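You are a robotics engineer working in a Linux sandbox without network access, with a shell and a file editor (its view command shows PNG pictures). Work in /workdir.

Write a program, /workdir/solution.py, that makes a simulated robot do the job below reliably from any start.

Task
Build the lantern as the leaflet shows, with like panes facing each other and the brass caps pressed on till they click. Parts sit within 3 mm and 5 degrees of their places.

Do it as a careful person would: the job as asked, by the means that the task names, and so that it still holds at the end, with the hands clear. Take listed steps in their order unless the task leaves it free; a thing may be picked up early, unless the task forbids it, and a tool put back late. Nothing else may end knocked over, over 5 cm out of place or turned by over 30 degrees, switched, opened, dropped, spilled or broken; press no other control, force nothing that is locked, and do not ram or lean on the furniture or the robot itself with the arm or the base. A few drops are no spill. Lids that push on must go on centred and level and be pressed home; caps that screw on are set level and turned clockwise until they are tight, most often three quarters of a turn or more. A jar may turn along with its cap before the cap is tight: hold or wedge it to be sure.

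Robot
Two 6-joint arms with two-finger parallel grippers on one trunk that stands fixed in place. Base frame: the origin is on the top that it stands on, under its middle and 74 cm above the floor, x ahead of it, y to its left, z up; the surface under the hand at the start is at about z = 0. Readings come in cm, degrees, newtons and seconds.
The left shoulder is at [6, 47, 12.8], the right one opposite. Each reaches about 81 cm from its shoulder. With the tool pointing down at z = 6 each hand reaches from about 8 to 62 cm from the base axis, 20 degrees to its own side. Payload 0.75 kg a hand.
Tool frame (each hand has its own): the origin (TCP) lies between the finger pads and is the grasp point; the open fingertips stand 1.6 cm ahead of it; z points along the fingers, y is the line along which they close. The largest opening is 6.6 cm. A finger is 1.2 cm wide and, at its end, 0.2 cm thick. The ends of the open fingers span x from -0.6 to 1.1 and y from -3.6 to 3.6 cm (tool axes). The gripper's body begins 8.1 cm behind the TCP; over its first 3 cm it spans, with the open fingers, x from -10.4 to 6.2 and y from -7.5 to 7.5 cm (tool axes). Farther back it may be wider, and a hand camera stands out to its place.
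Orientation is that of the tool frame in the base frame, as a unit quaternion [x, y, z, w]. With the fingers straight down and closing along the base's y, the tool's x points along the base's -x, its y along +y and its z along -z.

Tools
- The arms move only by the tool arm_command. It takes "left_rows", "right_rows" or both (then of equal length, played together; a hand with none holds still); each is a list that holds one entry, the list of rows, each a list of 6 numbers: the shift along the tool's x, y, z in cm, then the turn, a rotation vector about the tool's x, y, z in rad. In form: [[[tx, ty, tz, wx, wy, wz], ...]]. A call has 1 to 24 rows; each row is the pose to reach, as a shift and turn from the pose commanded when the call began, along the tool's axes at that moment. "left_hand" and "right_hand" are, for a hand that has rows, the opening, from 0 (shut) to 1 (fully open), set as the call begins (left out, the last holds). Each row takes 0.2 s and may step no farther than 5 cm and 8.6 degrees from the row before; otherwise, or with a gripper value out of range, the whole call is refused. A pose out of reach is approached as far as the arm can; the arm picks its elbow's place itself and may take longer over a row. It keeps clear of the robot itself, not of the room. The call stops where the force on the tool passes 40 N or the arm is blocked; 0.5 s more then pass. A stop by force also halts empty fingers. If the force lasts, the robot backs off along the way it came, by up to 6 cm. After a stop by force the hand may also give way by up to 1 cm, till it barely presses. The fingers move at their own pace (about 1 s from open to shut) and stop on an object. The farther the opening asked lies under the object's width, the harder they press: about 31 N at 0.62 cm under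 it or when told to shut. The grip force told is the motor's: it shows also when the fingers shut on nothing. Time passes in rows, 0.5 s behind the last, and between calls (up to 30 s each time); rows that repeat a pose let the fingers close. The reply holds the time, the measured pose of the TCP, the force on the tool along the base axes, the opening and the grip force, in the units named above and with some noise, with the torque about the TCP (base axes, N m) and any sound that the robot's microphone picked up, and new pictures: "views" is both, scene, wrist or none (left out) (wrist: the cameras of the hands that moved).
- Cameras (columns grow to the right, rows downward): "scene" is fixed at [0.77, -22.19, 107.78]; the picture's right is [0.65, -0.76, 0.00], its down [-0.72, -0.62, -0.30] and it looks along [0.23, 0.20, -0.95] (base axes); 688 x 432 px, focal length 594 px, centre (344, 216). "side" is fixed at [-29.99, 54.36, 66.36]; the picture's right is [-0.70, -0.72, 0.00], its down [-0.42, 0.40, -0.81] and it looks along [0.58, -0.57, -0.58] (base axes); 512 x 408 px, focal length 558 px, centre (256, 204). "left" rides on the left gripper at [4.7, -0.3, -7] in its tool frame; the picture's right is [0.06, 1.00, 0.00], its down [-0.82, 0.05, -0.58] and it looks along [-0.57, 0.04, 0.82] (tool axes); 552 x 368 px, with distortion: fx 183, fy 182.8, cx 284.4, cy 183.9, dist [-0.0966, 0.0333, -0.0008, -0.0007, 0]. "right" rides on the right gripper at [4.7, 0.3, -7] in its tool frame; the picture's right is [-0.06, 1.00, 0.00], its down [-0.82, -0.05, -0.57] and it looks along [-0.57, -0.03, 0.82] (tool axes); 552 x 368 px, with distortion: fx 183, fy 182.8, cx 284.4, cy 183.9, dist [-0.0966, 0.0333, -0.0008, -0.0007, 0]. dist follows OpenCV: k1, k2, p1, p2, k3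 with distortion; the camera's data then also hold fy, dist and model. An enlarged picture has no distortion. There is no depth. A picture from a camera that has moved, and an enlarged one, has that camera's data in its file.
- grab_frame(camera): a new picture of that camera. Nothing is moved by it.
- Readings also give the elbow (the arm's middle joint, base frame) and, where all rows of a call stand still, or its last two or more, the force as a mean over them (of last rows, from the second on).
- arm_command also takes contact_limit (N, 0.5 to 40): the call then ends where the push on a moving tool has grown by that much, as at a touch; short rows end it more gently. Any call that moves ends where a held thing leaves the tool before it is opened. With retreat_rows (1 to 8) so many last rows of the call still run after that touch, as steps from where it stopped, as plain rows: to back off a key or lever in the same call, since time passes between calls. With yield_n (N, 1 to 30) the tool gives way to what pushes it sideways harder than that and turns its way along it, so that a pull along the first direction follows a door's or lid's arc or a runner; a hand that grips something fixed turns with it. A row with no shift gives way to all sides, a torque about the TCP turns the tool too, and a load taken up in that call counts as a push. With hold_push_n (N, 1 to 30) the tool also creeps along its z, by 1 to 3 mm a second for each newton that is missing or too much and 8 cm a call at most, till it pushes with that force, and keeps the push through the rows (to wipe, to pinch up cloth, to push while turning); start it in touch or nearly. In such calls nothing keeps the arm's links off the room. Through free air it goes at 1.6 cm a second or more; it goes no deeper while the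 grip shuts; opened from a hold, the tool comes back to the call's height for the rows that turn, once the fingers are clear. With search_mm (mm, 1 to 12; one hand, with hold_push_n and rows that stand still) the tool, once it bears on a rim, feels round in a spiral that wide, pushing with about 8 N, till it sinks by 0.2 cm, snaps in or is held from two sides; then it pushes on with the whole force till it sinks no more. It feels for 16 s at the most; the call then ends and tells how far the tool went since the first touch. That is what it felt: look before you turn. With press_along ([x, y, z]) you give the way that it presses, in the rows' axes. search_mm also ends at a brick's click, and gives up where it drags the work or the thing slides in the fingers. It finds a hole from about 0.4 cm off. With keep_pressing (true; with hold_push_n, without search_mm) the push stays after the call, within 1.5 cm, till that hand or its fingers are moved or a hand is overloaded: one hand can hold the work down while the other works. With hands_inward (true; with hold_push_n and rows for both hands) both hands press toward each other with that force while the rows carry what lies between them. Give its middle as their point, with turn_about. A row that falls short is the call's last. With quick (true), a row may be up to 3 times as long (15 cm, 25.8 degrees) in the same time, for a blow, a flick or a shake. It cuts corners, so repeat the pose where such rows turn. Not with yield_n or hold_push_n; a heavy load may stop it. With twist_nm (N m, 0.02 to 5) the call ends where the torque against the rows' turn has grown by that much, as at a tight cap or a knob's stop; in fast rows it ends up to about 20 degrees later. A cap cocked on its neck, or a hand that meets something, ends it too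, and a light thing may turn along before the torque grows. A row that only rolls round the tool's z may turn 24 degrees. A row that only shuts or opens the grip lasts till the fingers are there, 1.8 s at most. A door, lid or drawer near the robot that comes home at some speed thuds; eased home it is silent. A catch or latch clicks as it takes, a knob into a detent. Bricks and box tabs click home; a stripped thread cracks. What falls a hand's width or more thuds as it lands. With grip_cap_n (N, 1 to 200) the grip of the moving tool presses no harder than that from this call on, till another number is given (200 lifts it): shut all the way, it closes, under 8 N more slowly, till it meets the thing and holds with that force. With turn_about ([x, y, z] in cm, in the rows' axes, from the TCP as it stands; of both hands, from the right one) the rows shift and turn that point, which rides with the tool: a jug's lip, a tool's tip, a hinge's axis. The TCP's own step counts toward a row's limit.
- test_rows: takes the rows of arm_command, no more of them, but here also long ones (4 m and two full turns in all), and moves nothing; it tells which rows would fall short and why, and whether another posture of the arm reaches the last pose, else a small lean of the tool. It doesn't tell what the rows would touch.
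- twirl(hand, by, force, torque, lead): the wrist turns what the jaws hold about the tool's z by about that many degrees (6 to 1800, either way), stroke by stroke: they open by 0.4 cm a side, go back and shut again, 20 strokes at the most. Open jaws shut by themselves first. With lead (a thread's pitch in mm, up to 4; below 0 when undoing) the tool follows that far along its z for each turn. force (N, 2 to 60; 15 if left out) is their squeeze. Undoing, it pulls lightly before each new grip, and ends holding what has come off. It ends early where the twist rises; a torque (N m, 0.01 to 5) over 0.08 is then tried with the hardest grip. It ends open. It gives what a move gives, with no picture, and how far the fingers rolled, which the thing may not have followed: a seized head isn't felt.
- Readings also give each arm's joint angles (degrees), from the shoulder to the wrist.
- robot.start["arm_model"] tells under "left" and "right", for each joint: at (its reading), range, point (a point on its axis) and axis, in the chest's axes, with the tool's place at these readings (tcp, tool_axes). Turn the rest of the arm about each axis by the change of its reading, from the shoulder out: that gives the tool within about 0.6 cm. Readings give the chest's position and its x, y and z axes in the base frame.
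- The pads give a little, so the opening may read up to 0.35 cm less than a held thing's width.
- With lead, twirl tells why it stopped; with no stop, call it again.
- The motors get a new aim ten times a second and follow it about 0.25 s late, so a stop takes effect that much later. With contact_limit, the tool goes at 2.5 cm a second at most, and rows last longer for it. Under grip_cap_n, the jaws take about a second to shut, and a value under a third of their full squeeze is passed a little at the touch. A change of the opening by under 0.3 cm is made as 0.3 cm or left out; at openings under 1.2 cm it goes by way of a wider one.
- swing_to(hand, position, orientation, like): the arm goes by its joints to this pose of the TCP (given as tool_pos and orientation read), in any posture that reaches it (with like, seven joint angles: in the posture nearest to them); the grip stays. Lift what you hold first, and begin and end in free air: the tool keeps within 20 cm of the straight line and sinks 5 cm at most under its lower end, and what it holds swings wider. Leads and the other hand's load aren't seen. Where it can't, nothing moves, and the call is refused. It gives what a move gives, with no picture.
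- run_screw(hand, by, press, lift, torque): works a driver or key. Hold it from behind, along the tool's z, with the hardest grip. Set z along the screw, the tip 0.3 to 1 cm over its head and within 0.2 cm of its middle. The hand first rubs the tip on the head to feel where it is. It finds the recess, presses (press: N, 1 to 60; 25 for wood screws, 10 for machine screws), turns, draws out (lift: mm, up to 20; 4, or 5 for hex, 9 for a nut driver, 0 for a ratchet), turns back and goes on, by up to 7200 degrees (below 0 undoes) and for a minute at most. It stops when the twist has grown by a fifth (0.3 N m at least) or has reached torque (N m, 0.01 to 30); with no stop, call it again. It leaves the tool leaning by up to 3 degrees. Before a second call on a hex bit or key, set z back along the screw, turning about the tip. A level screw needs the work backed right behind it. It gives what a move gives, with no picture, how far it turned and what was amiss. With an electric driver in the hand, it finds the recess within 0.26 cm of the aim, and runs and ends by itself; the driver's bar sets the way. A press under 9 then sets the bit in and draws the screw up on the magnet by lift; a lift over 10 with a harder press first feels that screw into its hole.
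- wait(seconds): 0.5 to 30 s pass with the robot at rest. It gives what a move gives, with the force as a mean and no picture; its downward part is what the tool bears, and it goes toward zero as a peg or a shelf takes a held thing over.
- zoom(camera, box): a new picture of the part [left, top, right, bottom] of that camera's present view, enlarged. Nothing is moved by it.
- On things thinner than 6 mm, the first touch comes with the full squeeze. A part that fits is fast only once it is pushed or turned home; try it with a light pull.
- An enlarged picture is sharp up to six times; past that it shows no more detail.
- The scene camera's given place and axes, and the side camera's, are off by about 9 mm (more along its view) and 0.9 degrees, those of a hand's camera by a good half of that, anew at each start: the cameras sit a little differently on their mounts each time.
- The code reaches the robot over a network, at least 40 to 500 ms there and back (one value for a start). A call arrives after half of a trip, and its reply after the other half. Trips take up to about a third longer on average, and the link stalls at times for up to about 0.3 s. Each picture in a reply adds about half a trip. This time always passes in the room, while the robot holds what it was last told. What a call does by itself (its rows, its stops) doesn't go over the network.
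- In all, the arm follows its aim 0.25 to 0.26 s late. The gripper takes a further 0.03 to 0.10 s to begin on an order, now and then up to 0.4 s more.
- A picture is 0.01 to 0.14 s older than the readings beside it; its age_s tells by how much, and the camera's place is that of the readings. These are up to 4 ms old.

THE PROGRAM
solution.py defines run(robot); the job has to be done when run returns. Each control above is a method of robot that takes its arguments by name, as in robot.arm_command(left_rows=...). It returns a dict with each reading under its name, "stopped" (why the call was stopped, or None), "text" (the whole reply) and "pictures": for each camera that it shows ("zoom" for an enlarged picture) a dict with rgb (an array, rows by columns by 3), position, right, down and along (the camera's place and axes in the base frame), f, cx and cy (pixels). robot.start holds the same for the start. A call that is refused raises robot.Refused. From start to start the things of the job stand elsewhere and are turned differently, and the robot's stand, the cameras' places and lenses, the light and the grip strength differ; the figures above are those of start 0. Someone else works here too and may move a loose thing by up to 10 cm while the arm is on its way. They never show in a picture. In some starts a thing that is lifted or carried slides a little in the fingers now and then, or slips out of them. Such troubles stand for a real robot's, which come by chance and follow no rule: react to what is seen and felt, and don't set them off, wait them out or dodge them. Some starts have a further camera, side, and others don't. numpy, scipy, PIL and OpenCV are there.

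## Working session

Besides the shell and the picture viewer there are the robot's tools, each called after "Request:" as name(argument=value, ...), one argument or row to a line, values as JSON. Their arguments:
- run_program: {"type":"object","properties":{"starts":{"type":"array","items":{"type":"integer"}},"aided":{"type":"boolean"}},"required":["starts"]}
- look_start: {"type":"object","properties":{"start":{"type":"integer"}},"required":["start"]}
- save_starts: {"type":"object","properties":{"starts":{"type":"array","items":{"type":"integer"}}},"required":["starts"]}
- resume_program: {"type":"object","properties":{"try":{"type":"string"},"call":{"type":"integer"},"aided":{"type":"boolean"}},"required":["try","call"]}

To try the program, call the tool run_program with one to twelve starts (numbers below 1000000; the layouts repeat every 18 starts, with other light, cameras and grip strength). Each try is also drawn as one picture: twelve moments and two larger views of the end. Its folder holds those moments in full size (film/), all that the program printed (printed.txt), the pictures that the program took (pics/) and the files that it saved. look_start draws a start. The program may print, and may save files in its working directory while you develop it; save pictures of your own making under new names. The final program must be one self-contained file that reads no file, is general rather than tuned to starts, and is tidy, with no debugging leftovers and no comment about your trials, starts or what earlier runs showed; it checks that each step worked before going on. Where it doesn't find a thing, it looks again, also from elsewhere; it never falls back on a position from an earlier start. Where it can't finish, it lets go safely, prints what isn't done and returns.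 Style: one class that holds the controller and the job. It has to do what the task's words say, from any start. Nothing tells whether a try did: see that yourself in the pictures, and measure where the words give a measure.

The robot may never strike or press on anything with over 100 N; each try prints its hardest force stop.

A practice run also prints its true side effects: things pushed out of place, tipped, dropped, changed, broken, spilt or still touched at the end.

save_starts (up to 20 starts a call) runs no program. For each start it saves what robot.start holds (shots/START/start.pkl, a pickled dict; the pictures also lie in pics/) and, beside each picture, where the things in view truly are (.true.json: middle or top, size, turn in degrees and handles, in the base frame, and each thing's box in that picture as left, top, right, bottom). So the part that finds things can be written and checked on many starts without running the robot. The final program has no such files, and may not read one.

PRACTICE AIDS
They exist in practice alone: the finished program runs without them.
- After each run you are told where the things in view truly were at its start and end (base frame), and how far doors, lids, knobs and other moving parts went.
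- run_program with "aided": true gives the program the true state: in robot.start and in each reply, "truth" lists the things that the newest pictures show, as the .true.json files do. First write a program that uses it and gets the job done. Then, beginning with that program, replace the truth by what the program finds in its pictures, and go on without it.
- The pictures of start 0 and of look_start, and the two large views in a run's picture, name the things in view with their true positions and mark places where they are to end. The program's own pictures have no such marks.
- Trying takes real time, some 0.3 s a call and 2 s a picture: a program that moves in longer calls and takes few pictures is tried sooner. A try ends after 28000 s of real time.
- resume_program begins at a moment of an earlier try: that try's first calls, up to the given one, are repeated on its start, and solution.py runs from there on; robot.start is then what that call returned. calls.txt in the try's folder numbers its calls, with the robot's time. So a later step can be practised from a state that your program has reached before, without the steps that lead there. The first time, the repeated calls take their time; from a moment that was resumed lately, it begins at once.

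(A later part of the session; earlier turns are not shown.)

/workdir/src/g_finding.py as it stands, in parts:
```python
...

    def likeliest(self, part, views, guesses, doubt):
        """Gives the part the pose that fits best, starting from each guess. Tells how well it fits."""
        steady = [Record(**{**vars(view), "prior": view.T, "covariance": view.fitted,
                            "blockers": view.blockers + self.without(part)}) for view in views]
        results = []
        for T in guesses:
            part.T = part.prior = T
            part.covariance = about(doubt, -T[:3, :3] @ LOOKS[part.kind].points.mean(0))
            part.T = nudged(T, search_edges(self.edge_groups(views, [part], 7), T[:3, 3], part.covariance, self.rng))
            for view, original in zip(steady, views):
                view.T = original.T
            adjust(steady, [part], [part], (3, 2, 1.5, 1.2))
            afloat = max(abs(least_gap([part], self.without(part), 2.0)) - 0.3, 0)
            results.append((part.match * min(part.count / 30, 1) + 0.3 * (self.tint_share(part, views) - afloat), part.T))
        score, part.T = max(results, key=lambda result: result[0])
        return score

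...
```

Request:
run_program(
  starts=[3,5,10,13,15,17],
  aided=true,
)

```text
start 3: the program ran to its end; ended at 150 s after 67 calls; force stops 0; side effects: none; picture: runs/014_start3/film.png
truly, at the start (base frame, cm): battery candle middle [15.1, -25.4, 3.0], turned 6.0 degrees; grooved post middle [42.0, 28.0, 8.8], turned -90.0 degrees; grooved post middle [42.0, 21.5, 8.8], turned -90.0 degrees; grooved post middle [42.0, 15.0, 8.8], turned -90.0 degrees; grooved post middle [42.0, 8.5, 8.8], turned -90.0 degrees; orange resin pane middle [41.0, -24.5, 6.6], turned 0.0 degrees; teal resin pane middle [41.0, -30.7, 6.6], turned 0.0 degrees; orange resin pane middle [41.0, -36.9, 6.6], turned 0.0 degrees; teal resin pane middle [41.0, -43.1, 6.6], turned 0.0 degrees; lantern top frame middle [28.0, 20.0, 3.0], turned -90.0 degrees; lantern lid middle [23.5, -35.4, 3.5], turned -80.0 degrees; brass cap middle [47.3, -17.1, 2.4], turned 148.0 degrees; brass cap middle [42.9, -53.4, 0.9], turned -2.0 degrees; brass cap middle [21.8, -8.3, 2.4], turned 104.0 degrees; brass cap middle [50.2, -33.7, 1.0], turned -104.0 degrees; lantern base middle [33.5, -8.0, 2.9], turned -90.0 degrees
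truly, at the end (base frame, cm): battery candle middle [15.1, -25.4, 3.0], turned 6.0 degrees; grooved post middle [42.0, 28.0, 8.8], turned -90.0 degrees; grooved post middle [42.0, 21.5, 8.8], turned -90.0 degrees; grooved post middle [42.0, 15.0, 8.8], turned -90.0 degrees; grooved post middle [42.0, 8.5, 8.8], turned -90.0 degrees; orange resin pane middle [41.0, -24.5, 6.6], turned 0.0 degrees; teal resin pane middle [41.0, -30.7, 6.6], turned 0.0 degrees; orange resin pane middle [41.0, -36.9, 6.6], turned 0.0 degrees; teal resin pane middle [41.0, -43.1, 6.6], turned 0.0 degrees; lantern top frame middle [28.0, 20.0, 3.0], turned -90.0 degrees; lantern lid middle [23.5, -35.4, 3.5], turned -80.0 degrees; brass cap middle [47.3, -17.1, 2.4], turned 148.0 degrees; brass cap middle [42.9, -53.4, 0.9], turned -2.0 degrees; brass cap middle [21.8, -8.3, 2.4], turned 104.0 degrees; brass cap middle [50.2, -33.7, 1.0], turned -104.0 degrees; lantern leaflet middle [61.7, -8.1, 13.3], turned -93.0 degrees
clock 150.1 cpu 29.076457744000002

start 5: the program ran to its end; ended at 138 s after 66 calls; force stops 0; side effects: none; picture: runs/014_start5/film.png
truly, at the start (base frame, cm): battery candle middle [8.0, -6.5, 2.0], turned -95.0 degrees; grooved post middle [37.0, 33.0, 8.8], turned -90.0 degrees; grooved post middle [37.0, 26.5, 8.8], turned -90.0 degrees; grooved post middle [37.0, 20.0, 8.8], turned -90.0 degrees; grooved post middle [37.0, 13.5, 8.8], turned -90.0 degrees; orange resin pane middle [36.0, -19.5, 6.6], turned 0.0 degrees; teal resin pane middle [36.0, -25.7, 6.6], turned 0.0 degrees; orange resin pane middle [36.0, -31.9, 6.6], turned 0.0 degrees; teal resin pane middle [36.0, -38.1, 6.6], turned 0.0 degrees; lantern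 top frame middle [23.0, 25.0, 3.0], turned -90.0 degrees; lantern lid middle [12.0, -26.9, 2.9], turned -174.0 degrees; brass cap middle [29.5, 11.5, 2.4], turned -91.0 degrees; brass cap middle [23.2, -26.8, 2.4], turned 150.0 degrees; brass cap middle [39.0, 4.0, 2.4], turned -52.0 degrees; brass cap middle [18.2, -5.8, 2.5], turned -21.0 degrees; lantern base middle [28.5, -3.0, 2.9], turned -90.0 degrees
truly, at the end (base frame, cm): battery candle middle [8.0, -6.5, 2.0], turned -95.0 degrees; grooved post middle [37.0, 33.0, 8.8], turned -90.0 degrees; grooved post middle [37.0, 26.5, 8.8], turned -90.0 degrees; grooved post middle [37.0, 20.0, 8.8], turned -90.0 degrees; grooved post middle [37.0, 13.5, 8.8], turned -90.0 degrees; orange resin pane middle [36.0, -19.5, 6.6], turned 0.0 degrees; teal resin pane middle [36.0, -25.7, 6.6], turned 0.0 degrees; orange resin pane middle [36.0, -31.9, 6.6], turned 0.0 degrees; teal resin pane middle [36.0, -38.1, 6.6], turned 0.0 degrees; lantern top frame middle [23.0, 25.0, 3.0], turned -90.0 degrees; lantern lid middle [12.0, -26.9, 2.9], turned -174.0 degrees; brass cap middle [29.5, 11.5, 2.4], turned -91.0 degrees; brass cap middle [23.2, -26.8, 2.4], turned 150.0 degrees; brass cap middle [39.0, 4.0, 2.4], turned -52.0 degrees; brass cap middle [18.2, -5.8, 2.5], turned -21.0 degrees; lantern base middle [28.5, -3.0, 2.9], turned -90.0 degrees
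clock 137.5 cpu 28.249790899

start 10: the program ran to its end; ended at 159 s after 65 calls; force stops 0; side effects: none; picture: runs/014_start10/film.png
truly, at the start (base frame, cm): battery candle middle [27.9, 13.6, 4.4], turned 134.0 degrees; grooved post middle [37.0, 33.0, 8.8], turned -90.0 degrees; grooved post middle [37.0, 26.5, 8.8], turned -90.0 degrees; grooved post middle [37.0, 20.0, 8.8], turned -90.0 degrees; grooved post middle [37.0, 13.5, 8.8], turned -90.0 degrees; orange resin pane middle [36.0, -19.5, 6.6], turned 0.0 degrees; teal resin pane middle [36.0, -25.7, 6.6], turned 0.0 degrees; orange resin pane middle [36.0, -31.9, 6.6], turned 0.0 degrees; teal resin pane middle [36.0, -38.1, 6.6], turned 0.0 degrees; lantern top frame middle [23.0, 25.0, 3.0], turned -90.0 degrees; lantern lid middle [11.1, -31.5, 2.8], turned 86.0 degrees; brass cap middle [39.1, 5.6, 2.4], turned 177.0 degrees; brass cap middle [9.1, -18.8, 0.9], turned -79.0 degrees; brass cap middle [21.0, -42.2, 2.4], turned 147.0 degrees; brass cap middle [46.3, -26.7, 1.0], turned -75.0 degrees; lantern base middle [28.5, -3.0, 2.9], turned -90.0 degrees
truly, at the end (base frame, cm): battery candle middle [27.9, 13.6, 4.4], turned 134.0 degrees; grooved post middle [37.0, 33.0, 8.8], turned -90.0 degrees; grooved post middle [37.0, 26.5, 8.8], turned -90.0 degrees; grooved post middle [37.0, 20.0, 8.8], turned -90.0 degrees; grooved post middle [37.0, 13.5, 8.8], turned -90.0 degrees; orange resin pane middle [36.0, -19.5, 6.6], turned 0.0 degrees; teal resin pane middle [36.0, -25.7, 6.6], turned 0.0 degrees; orange resin pane middle [36.0, -31.9, 6.6], turned 0.0 degrees; teal resin pane middle [36.0, -38.1, 6.6], turned 0.0 degrees; lantern top frame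 middle [23.0, 25.0, 3.0], turned -90.0 degrees; lantern lid middle [2.9, -26.3, 2.1], turned 76.0 degrees; brass cap middle [39.1, 5.6, 2.4], turned 177.0 degrees; brass cap middle [9.1, -18.8, 0.9], turned -79.0 degrees; brass cap middle [21.0, -42.2, 2.4], turned 147.0 degrees; brass cap middle [46.3, -26.7, 1.0], turned -75.0 degrees; lantern base middle [28.5, -3.0, 2.9], turned -90.0 degrees
clock 158.2 cpu 26.282395759

start 13: the program ran to its end; ended at 140 s after 67 calls; force stops 0; side effects: none; picture: runs/014_start13/film.png
truly, at the start (base frame, cm): battery candle middle [15.1, -7.8, 3.0], turned -64.0 degrees; grooved post middle [42.0, 28.0, 8.8], turned -90.0 degrees; grooved post middle [42.0, 21.5, 8.8], turned -90.0 degrees; grooved post middle [42.0, 15.0, 8.8], turned -90.0 degrees; grooved post middle [42.0, 8.5, 8.8], turned -90.0 degrees; orange resin pane middle [41.0, -24.5, 6.6], turned 0.0 degrees; teal resin pane middle [41.0, -30.7, 6.6], turned 0.0 degrees; orange resin pane middle [41.0, -36.9, 6.6], turned 0.0 degrees; teal resin pane middle [41.0, -43.1, 6.6], turned 0.0 degrees; lantern top frame middle [28.0, 20.0, 3.0], turned -90.0 degrees; lantern lid middle [26.1, -43.4, 3.5], turned -106.0 degrees; brass cap middle [26.3, 4.7, 2.4], turned 80.0 degrees; brass cap middle [23.7, -6.6, 2.5], turned -40.0 degrees; brass cap middle [13.5, -32.0, 0.9], turned 86.0 degrees; brass cap middle [50.0, -44.5, 1.0], turned -168.0 degrees; lantern base middle [33.5, -8.0, 2.9], turned -90.0 degrees
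truly, at the end (base frame, cm): battery candle middle [15.1, -7.8, 3.0], turned -64.0 degrees; grooved post middle [42.0, 28.0, 8.8], turned -90.0 degrees; grooved post middle [42.0, 21.5, 8.8], turned -90.0 degrees; grooved post middle [42.0, 15.0, 8.8], turned -90.0 degrees; grooved post middle [42.0, 8.5, 8.8], turned -90.0 degrees; orange resin pane middle [41.0, -24.5, 6.6], turned 0.0 degrees; teal resin pane middle [41.0, -30.7, 6.6], turned 0.0 degrees; orange resin pane middle [41.0, -36.9, 6.6], turned 0.0 degrees; teal resin pane middle [41.0, -43.1, 6.6], turned 0.0 degrees; lantern top frame middle [28.0, 20.0, 3.0], turned -90.0 degrees; lantern lid middle [26.1, -43.4, 3.5], turned -106.0 degrees; brass cap middle [26.3, 4.7, 2.4], turned 80.0 degrees; brass cap middle [23.7, -6.6, 2.5], turned -40.0 degrees; brass cap middle [13.5, -32.0, 0.9], turned 86.0 degrees; brass cap middle [50.0, -44.5, 1.0], turned -168.0 degrees; lantern base middle [33.5, -8.0, 2.9], turned -90.0 degrees
clock 139.5 cpu 28.544602961000002

start 15: the program ran to its end; ended at 151 s after 70 calls; force stops 0; side effects: none; picture: runs/014_start15/film.png
truly, at the start (base frame, cm): battery candle middle [29.7, 12.2, 4.4], turned 36.0 degrees; grooved post middle [37.0, 33.0, 8.8], turned -90.0 degrees; grooved post middle [37.0, 26.5, 8.8], turned -90.0 degrees; grooved post middle [37.0, 20.0, 8.8], turned -90.0 degrees; grooved post middle [37.0, 13.5, 8.8], turned -90.0 degrees; orange resin pane middle [36.0, -19.5, 6.6], turned 0.0 degrees; teal resin pane middle [36.0, -25.7, 6.6], turned 0.0 degrees; orange resin pane middle [36.0, -31.9, 6.6], turned 0.0 degrees; teal resin pane middle [36.0, -38.1, 6.6], turned 0.0 degrees; lantern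 top frame middle [23.0, 25.0, 3.0], turned -90.0 degrees; lantern lid middle [31.9, -46.3, 2.4], turned 117.0 degrees; brass cap middle [17.3, -37.7, 2.4], turned 56.0 degrees; brass cap middle [28.9, -27.4, 2.4], turned -22.0 degrees; brass cap middle [24.9, -26.3, 2.4], turned -22.0 degrees; lantern base middle [28.5, -3.0, 2.9], turned -90.0 degrees; lantern parts board middle [28.5, -3.0, 1.6], turned -90.0 degrees
truly, at the end (base frame, cm): battery candle middle [29.7, 12.2, 4.4], turned 36.0 degrees; grooved post middle [37.0, 33.0, 8.8], turned -90.0 degrees; grooved post middle [37.0, 26.5, 8.8], turned -90.0 degrees; grooved post middle [37.0, 20.0, 8.8], turned -90.0 degrees; grooved post middle [37.0, 13.5, 8.8], turned -90.0 degrees; orange resin pane middle [36.0, -19.5, 6.6], turned 0.0 degrees; teal resin pane middle [36.0, -25.7, 6.6], turned 0.0 degrees; orange resin pane middle [36.0, -31.9, 6.6], turned 0.0 degrees; teal resin pane middle [36.0, -38.1, 6.6], turned 0.0 degrees; lantern top frame middle [23.0, 25.0, 3.0], turned -90.0 degrees; lantern lid middle [31.9, -46.3, 2.4], turned 117.0 degrees; brass cap middle [17.3, -37.7, 2.4], turned 56.0 degrees; brass cap middle [44.4, -32.7, 1.0], turned 131.0 degrees; brass cap middle [28.9, -27.4, 2.4], turned -22.0 degrees; brass cap middle [24.9, -26.3, 2.4], turned -22.0 degrees; red t-shirt middle [56.8, 37.7, 3.1], its own corners (two of the hem, then the upper outer ends) [[64.5, 38.4, 0.1], [57.3, 37.4, 0.1], [51.7, 47.8, 0.1], [62.2, 30.2, 0.1]], the middle of its top edge [48.3, 40.1, 0.5], 20% lying open
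clock 150.6 cpu 30.619191652

start 17: the program ran to its end; ended at 163 s after 65 calls; force stops 0; side effects: none; picture: runs/014_start17/film.png
truly, at the start (base frame, cm): battery candle middle [53.0, 17.0, 2.0], turned 93.0 degrees; grooved post middle [42.0, 28.0, 8.8], turned -90.0 degrees; grooved post middle [42.0, 21.5, 8.8], turned -90.0 degrees; grooved post middle [42.0, 15.0, 8.8], turned -90.0 degrees; grooved post middle [42.0, 8.5, 8.8], turned -90.0 degrees; orange resin pane middle [41.0, -24.5, 6.6], turned 0.0 degrees; teal resin pane middle [41.0, -30.7, 6.6], turned 0.0 degrees; orange resin pane middle [41.0, -36.9, 6.6], turned 0.0 degrees; teal resin pane middle [41.0, -43.1, 6.6], turned 0.0 degrees; lantern top frame middle [28.0, 20.0, 3.0], turned -90.0 degrees; lantern lid middle [23.5, -44.0, 3.5], turned 167.0 degrees; brass cap middle [47.4, -4.8, 2.4], turned 162.0 degrees; brass cap middle [28.9, 2.2, 2.5], turned 88.0 degrees; brass cap middle [18.0, -28.0, 0.9], turned -89.0 degrees; brass cap middle [44.7, -11.9, 2.4], turned 14.0 degrees; lantern base middle [33.5, -8.0, 2.9], turned -90.0 degrees
truly, at the end (base frame, cm): battery candle middle [53.0, 17.0, 2.0], turned 93.0 degrees; grooved post middle [42.0, 28.0, 8.8], turned -90.0 degrees; grooved post middle [42.0, 21.5, 8.8], turned -90.0 degrees; grooved post middle [42.0, 15.0, 8.8], turned -90.0 degrees; grooved post middle [42.0, 8.5, 8.8], turned -90.0 degrees; orange resin pane middle [41.0, -24.5, 6.6], turned 0.0 degrees; teal resin pane middle [41.0, -30.7, 6.6], turned 0.0 degrees; orange resin pane middle [41.0, -36.9, 6.6], turned 0.0 degrees; teal resin pane middle [41.0, -43.1, 6.6], turned 0.0 degrees; lantern top frame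 middle [28.0, 20.0, 3.0], turned -90.0 degrees; lantern lid middle [23.5, -44.0, 3.5], turned 167.0 degrees; brass cap middle [47.4, -4.8, 2.4], turned 162.0 degrees; brass cap middle [28.9, 2.2, 2.5], turned 88.0 degrees; brass cap middle [18.0, -28.0, 0.9], turned -89.0 degrees; brass cap middle [44.7, -11.9, 2.4], turned 14.0 degrees; lantern base middle [33.5, -8.0, 2.9], turned -90.0 degrees
clock 162.3 cpu 31.566313475999998
```

```bash
cd /workdir; for s in 3 5 10 13 15 17; do echo == $s; grep "likeliest [a-z]* 1 \|FOUND.*False\|truth\|!!\|Error" runs/014_start$s/log.txt | sed "s/'//g; s/likeliest//; s/   */ /g" | cut -c1-130; done
```

```text
== 3
 lid 1 score 0.94 tint 0.92 [-10.01 -27.44 3.48] [0.01 0. 1. ] [scene, side, right]
 truth lid [-10. -27.4 3.5] yaw -80.0 tilt 0 | est [-10.01 -27.44 3.48] yaw 117.5 tilt 0.3
 candle 1 score 0.95 tint 0.78 [-18.42 -17.41 3.04] [-0. -0. 1.] [scene, side, right]
 truth candle [-18.4 -17.4 3. ] yaw 6.0 tilt 0 | est [-18.42 -17.41 3.04] yaw -0.5 tilt 0.2
 cap 1 score 1.10 tint 0.96 [-11.72 -0.3 2.51] [-0.01 -0.01 1. ] [scene, side, right]
 truth cap [-11.7 -0.3 2.4] yaw 104.0 tilt 0 | est [-11.72 -0.3 2.51] yaw -2.0 tilt 0.8
 cap 1 score 1.06 tint 0.96 [13.84 -8.98 2.31] [-0.02 -0. 1. ] [right, left]
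 truth cap [13.8 -9.1 2.4] yaw 148.0 tilt 0 | est [13.84 -8.98 2.31] yaw -1.4 tilt 1.1
 cap 1 score 1.05 tint 0.93 [ 16.73 -25.76 1.12] [-0.01 -0.01 1. ] [scene, side, right]
 truth cap [ 16.7 -25.7 1. ] yaw -104.0 tilt 0 | est [ 16.73 -25.76 1.12] yaw 1.5 tilt 0.6
 cap 1 score 0.96 tint 0.88 [ 9.41 -45.4 0.97] [0.04 1. 0. ] [scene, right]
 truth cap [ 9.4 -45.4 0.9] yaw -2.0 tilt 89 | est [ 9.41 -45.4 0.97] yaw 177.6 tilt 89.8
== 5
 lid 1 score 0.97 tint 0.98 [-16.47 -24.02 2.92] [-0.31 0.01 0.95] [scene, side, right]
 truth lid [-16.5 -23.9 2.9] yaw -174.0 tilt 20 | est [-16.47 -24.02 2.92] yaw -143.6 tilt 18.0
 candle 1 score 0.93 tint 0.87 [-20.55 -3.5 1.96] [-1. 0.09 -0.02] [scene, side, right]
 truth candle [-20.5 -3.5 2. ] yaw -95.0 tilt 90 | est [-20.55 -3.5 1.96] yaw -94.9 tilt 90.9
 cap 1 score 1.08 tint 0.95 [ 1. 14.5 2.46] [-0.02 -0.03 1. ] [scene, side, left]
 truth cap [ 1. 14.5 2.4] yaw -91.0 tilt 0 | est [ 1. 14.5 2.46] yaw 1.9 tilt 1.9
 cap 1 score 0.98 tint 0.97 [-10.34 -2.83 2.59] [-0.13 -0. 0.99] [scene, side, right]
 truth cap [-10.3 -2.8 2.5] yaw -21.0 tilt 8 | est [-10.34 -2.83 2.59] yaw 2.6 tilt 7.5
 cap 1 score 1.05 tint 0.96 [ -5.3 -23.86 2.47] [-0.01 -0.02 1. ] [side, right]
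 truth cap [ -5.3 -23.8 2.4] yaw 150.0 tilt 0 | est [ -5.3 -23.86 2.47] yaw 0.2 tilt 1.4
 cap 1 score 1.08 tint 0.98 [10.52 7. 2.49] [-0.01 -0.01 1. ] [left, right]
 truth cap [10.5 7. 2.4] yaw -52.0 tilt 0 | est [10.52 7. 2.49] yaw -3.6 tilt 0.7
== 10
 lid 1 score 0.94 tint 0.96 [-17.43 -28.58 2.84] [-0.26 -0. 0.97] [scene, side, right]
 truth lid [-17.4 -28.5 2.8] yaw 86.0 tilt 16 | est [-17.43 -28.58 2.84] yaw -93.7 tilt 15.1
 candle 1 score 0.92 tint 0.80 [-0.61 16.62 4.36] [ 0. -0.01 1. ] [scene, side, left]
 truth candle [-0.6 16.6 4.4] yaw 134.0 tilt 0 | est [-0.61 16.62 4.36] yaw 0.9 tilt 0.8
 cap 1 score 1.08 tint 0.97 [10.64 8.61 2.44] [-0.01 0. 1. ] [scene, side, left]
 truth cap [10.6 8.6 2.4] yaw 177.0 tilt 0 | est [10.64 8.61 2.44] yaw 1.2 tilt 0.6
 cap 1 score 1.00 tint 0.92 [-19.4 -15.84 0.93] [ 0.98 0.19 -0.01] [scene, side, right]
 truth cap [-19.4 -15.8 0.9] yaw -79.0 tilt 90 | est [-19.4 -15.84 0.93] yaw 100.8 tilt 90.4
 cap 1 score 1.03 tint 0.94 [ -7.49 -39.23 2.54] [0. 0. 1.] [scene, right]
 truth cap [ -7.5 -39.2 2.4] yaw 147.0 tilt 0 | est [ -7.49 -39.23 2.54] yaw 1.6 tilt 0.1
 cap 1 score 1.03 tint 0.96 [ 17.83 -23.75 1.12] [-0.02 0.03 1. ] [scene, right]
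 truth cap [ 17.8 -23.7 1. ] yaw -75.0 tilt 0 | est [ 17.83 -23.75 1.12] yaw -1.1 tilt 2.0
== 13
 lid 1 score 0.84 tint 0.96 [ -7.38 -35.46 3.37] [0. 0. 1.] [scene, side, right]
 truth lid [ -7.4 -35.4 3.5] yaw -106.0 tilt 0 | est [ -7.38 -35.46 3.37] yaw 87.2 tilt 0.2
 candle 1 score 0.91 tint 0.76 [-18.42 0.19 3.03] [-0. -0.01 1. ] [scene, side, left]
 truth candle [-18.4 0.2 3. ] yaw -64.0 tilt 0 | est [-18.42 0.19 3.03] yaw 6.5 tilt 0.4
 cap 1 score 1.11 tint 0.98 [-7.22 12.69 2.46] [0.01 0.04 1. ] [side, left]
 truth cap [-7.2 12.7 2.4] yaw 80.0 tilt 0 | est [-7.22 12.69 2.46] yaw 5.1 tilt 2.2
 cap 1 score 0.98 tint 0.96 [-9.84 1.38 2.66] [-0.21 -0.02 0.98] [scene, side, left]
 truth cap [-9.8 1.4 2.5] yaw -40.0 tilt 12 | est [-9.84 1.38 2.66] yaw -2.2 tilt 12.3
 cap 1 score 1.00 tint 0.92 [-19.95 -24.04 0.94] [ 1. -0.07 -0.02] [scene, side, right]
 truth cap [-20. -24. 0.9] yaw 86.0 tilt 90 | est [-19.95 -24.04 0.94] yaw 85.9 tilt 91.0
 cap 1 score 0.90 tint 0.95 [ 16.52 -36.52 0.83] [ 0. -0.01 1. ] [scene, side, right]
 truth cap [ 16.5 -36.5 1. ] yaw -168.0 tilt 0 | est [ 16.52 -36.52 0.83] yaw 3.6 tilt 0.8
== 15
 lid 1 score 0.86 tint 0.94 [ 3.35 -43.36 2.32] [ 0. -0.1 1. ] [scene, side, right]
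 truth lid [ 3.4 -43.3 2.4] yaw 117.0 tilt 6 | est [ 3.35 -43.36 2.32] yaw -97.3 tilt 5.6
 candle 1 score 0.92 tint 0.81 [ 1.2 15.2 4.37] [ 0. -0. 1.] [scene, side, left]
 truth candle [ 1.2 15.2 4.4] yaw 36.0 tilt 0 | est [ 1.2 15.2 4.37] yaw 0.8 tilt 0.1
 cap 1 score 1.06 tint 0.96 [ -3.6 -23.3 2.43] [-0. -0.01 1. ] [scene, side, right]
 truth cap [ -3.6 -23.3 2.4] yaw -22.0 tilt 0 | est [ -3.6 -23.3 2.43] yaw -0.3 tilt 0.6
 cap 1 score 1.02 tint 0.97 [ 0.41 -24.39 2.44] [0.01 0. 1. ] [scene, side, right]
 truth cap [ 0.4 -24.4 2.4] yaw -22.0 tilt 0 | est [ 0.41 -24.39 2.44] yaw -3.0 tilt 0.6
 cap 1 score 1.05 tint 0.96 [-11.22 -34.74 2.54] [-0.02 0.01 1. ] [scene, right]
 truth cap [-11.2 -34.7 2.4] yaw 56.0 tilt 0 | est [-11.22 -34.74 2.54] yaw -0.7 tilt 1.2
 cap 1 score 0.29 tint 0.14 [24.62 38.58 1.31] [0.38 0.88 0.3 ] [scene, side, left]
 cap 1 score 1.03 tint 0.89 [ 15.92 -29.73 1.12] [-0. -0.01 1. ] [scene, right]
 truth cap [ 0.4 -24.4 2.4] yaw -22.0 tilt 0 | est [ 15.92 -29.73 1.12] yaw 2.0 tilt 0.6
== 17
 lid 1 score 0.93 tint 0.94 [-10.02 -36.03 3.48] [-0. -0. 1.] [scene, side, right]
 truth lid [-10. -36. 3.5] yaw 167.0 tilt 0 | est [-10.02 -36.03 3.48] yaw -58.9 tilt 0.1
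 candle 1 score 0.98 tint 0.94 [19.58 25.02 1.93] [1. 0.06 0.04] [scene, side, left]
 truth candle [19.5 25. 2. ] yaw 93.0 tilt 90 | est [19.58 25.02 1.93] yaw 93.3 tilt 87.8
 cap 1 score 0.99 tint 0.97 [13.93 3.2 2.48] [-0.02 0.02 1. ] [scene, side, left]
 truth cap [13.9 3.2 2.4] yaw 162.0 tilt 0 | est [13.93 3.2 2.48] yaw -0.3 tilt 1.6
 cap 1 score 1.07 tint 0.94 [11.2 -3.84 2.39] [-0. -0.02 1. ] [side, right]
 truth cap [11.2 -3.9 2.4] yaw 14.0 tilt 0 | est [11.2 -3.84 2.39] yaw 0.0 tilt 1.1
 cap 1 score 1.02 tint 0.97 [-4.61 10.24 2.57] [-0. 0.14 0.99] [scene, side, left]
 truth cap [-4.6 10.2 2.5] yaw 88.0 tilt 8 | est [-4.61 10.24 2.57] yaw -0.5 tilt 8.3
 cap 1 score 0.89 tint 0.84 [-15.46 -20.22 0.83] [-1. 0.01 -0.04] [scene, right]
 truth cap [-15.5 -20. 0.9] yaw -89.0 tilt 90 | est [-15.46 -20.22 0.83] yaw -90.4 tilt 92.2
```

```bash
cd /workdir; ls runs/014_start10/film; grep "<post_hand\|FOUND" runs/014_start10/log.txt | cut -c1-80; python3 - <<'EOF'
import cv2,glob,numpy as np
f=sorted(glob.glob('/workdir/runs/014_start10/film/*'))[-6:]
ims=[cv2.putText(cv2.imread(x),x[-8:],(5,20),0,.7,(0,255,0),2) for x in f]
cv2.imwrite('/workdir/v/a.png',cv2.resize(np.vstack([np.hstack(ims[:3]),np.hstack(ims[3:])]),None,fx=.7,fy=.7,interpolation=cv2.INTER_AREA))
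EOF
```

```text
00_0s.png
01_17s.png
02_32s.png
03_44s.png
04_58s.png
05_77s.png
06_83s.png
07_96s.png
08_109s.png
09_127s.png
10_144s.png
11_159s.png
  <post_hand> t=107..117 cpu 0.4 -> True
FOUND lid True 116.8
  <post_hand> t=117..129 cpu 0.7 -> True
FOUND candle True 128.8
  <post_hand> t=129..135 cpu 0.3 -> True
FOUND cap True 135.1
  <post_hand> t=135..142 cpu 0.4 -> True
FOUND cap True 141.5
  <post_hand> t=142..150 cpu 0.7 -> True
FOUND cap True 150.2
  <post_hand> t=150..158 cpu 0.5 -> True
FOUND cap True 158.2
```

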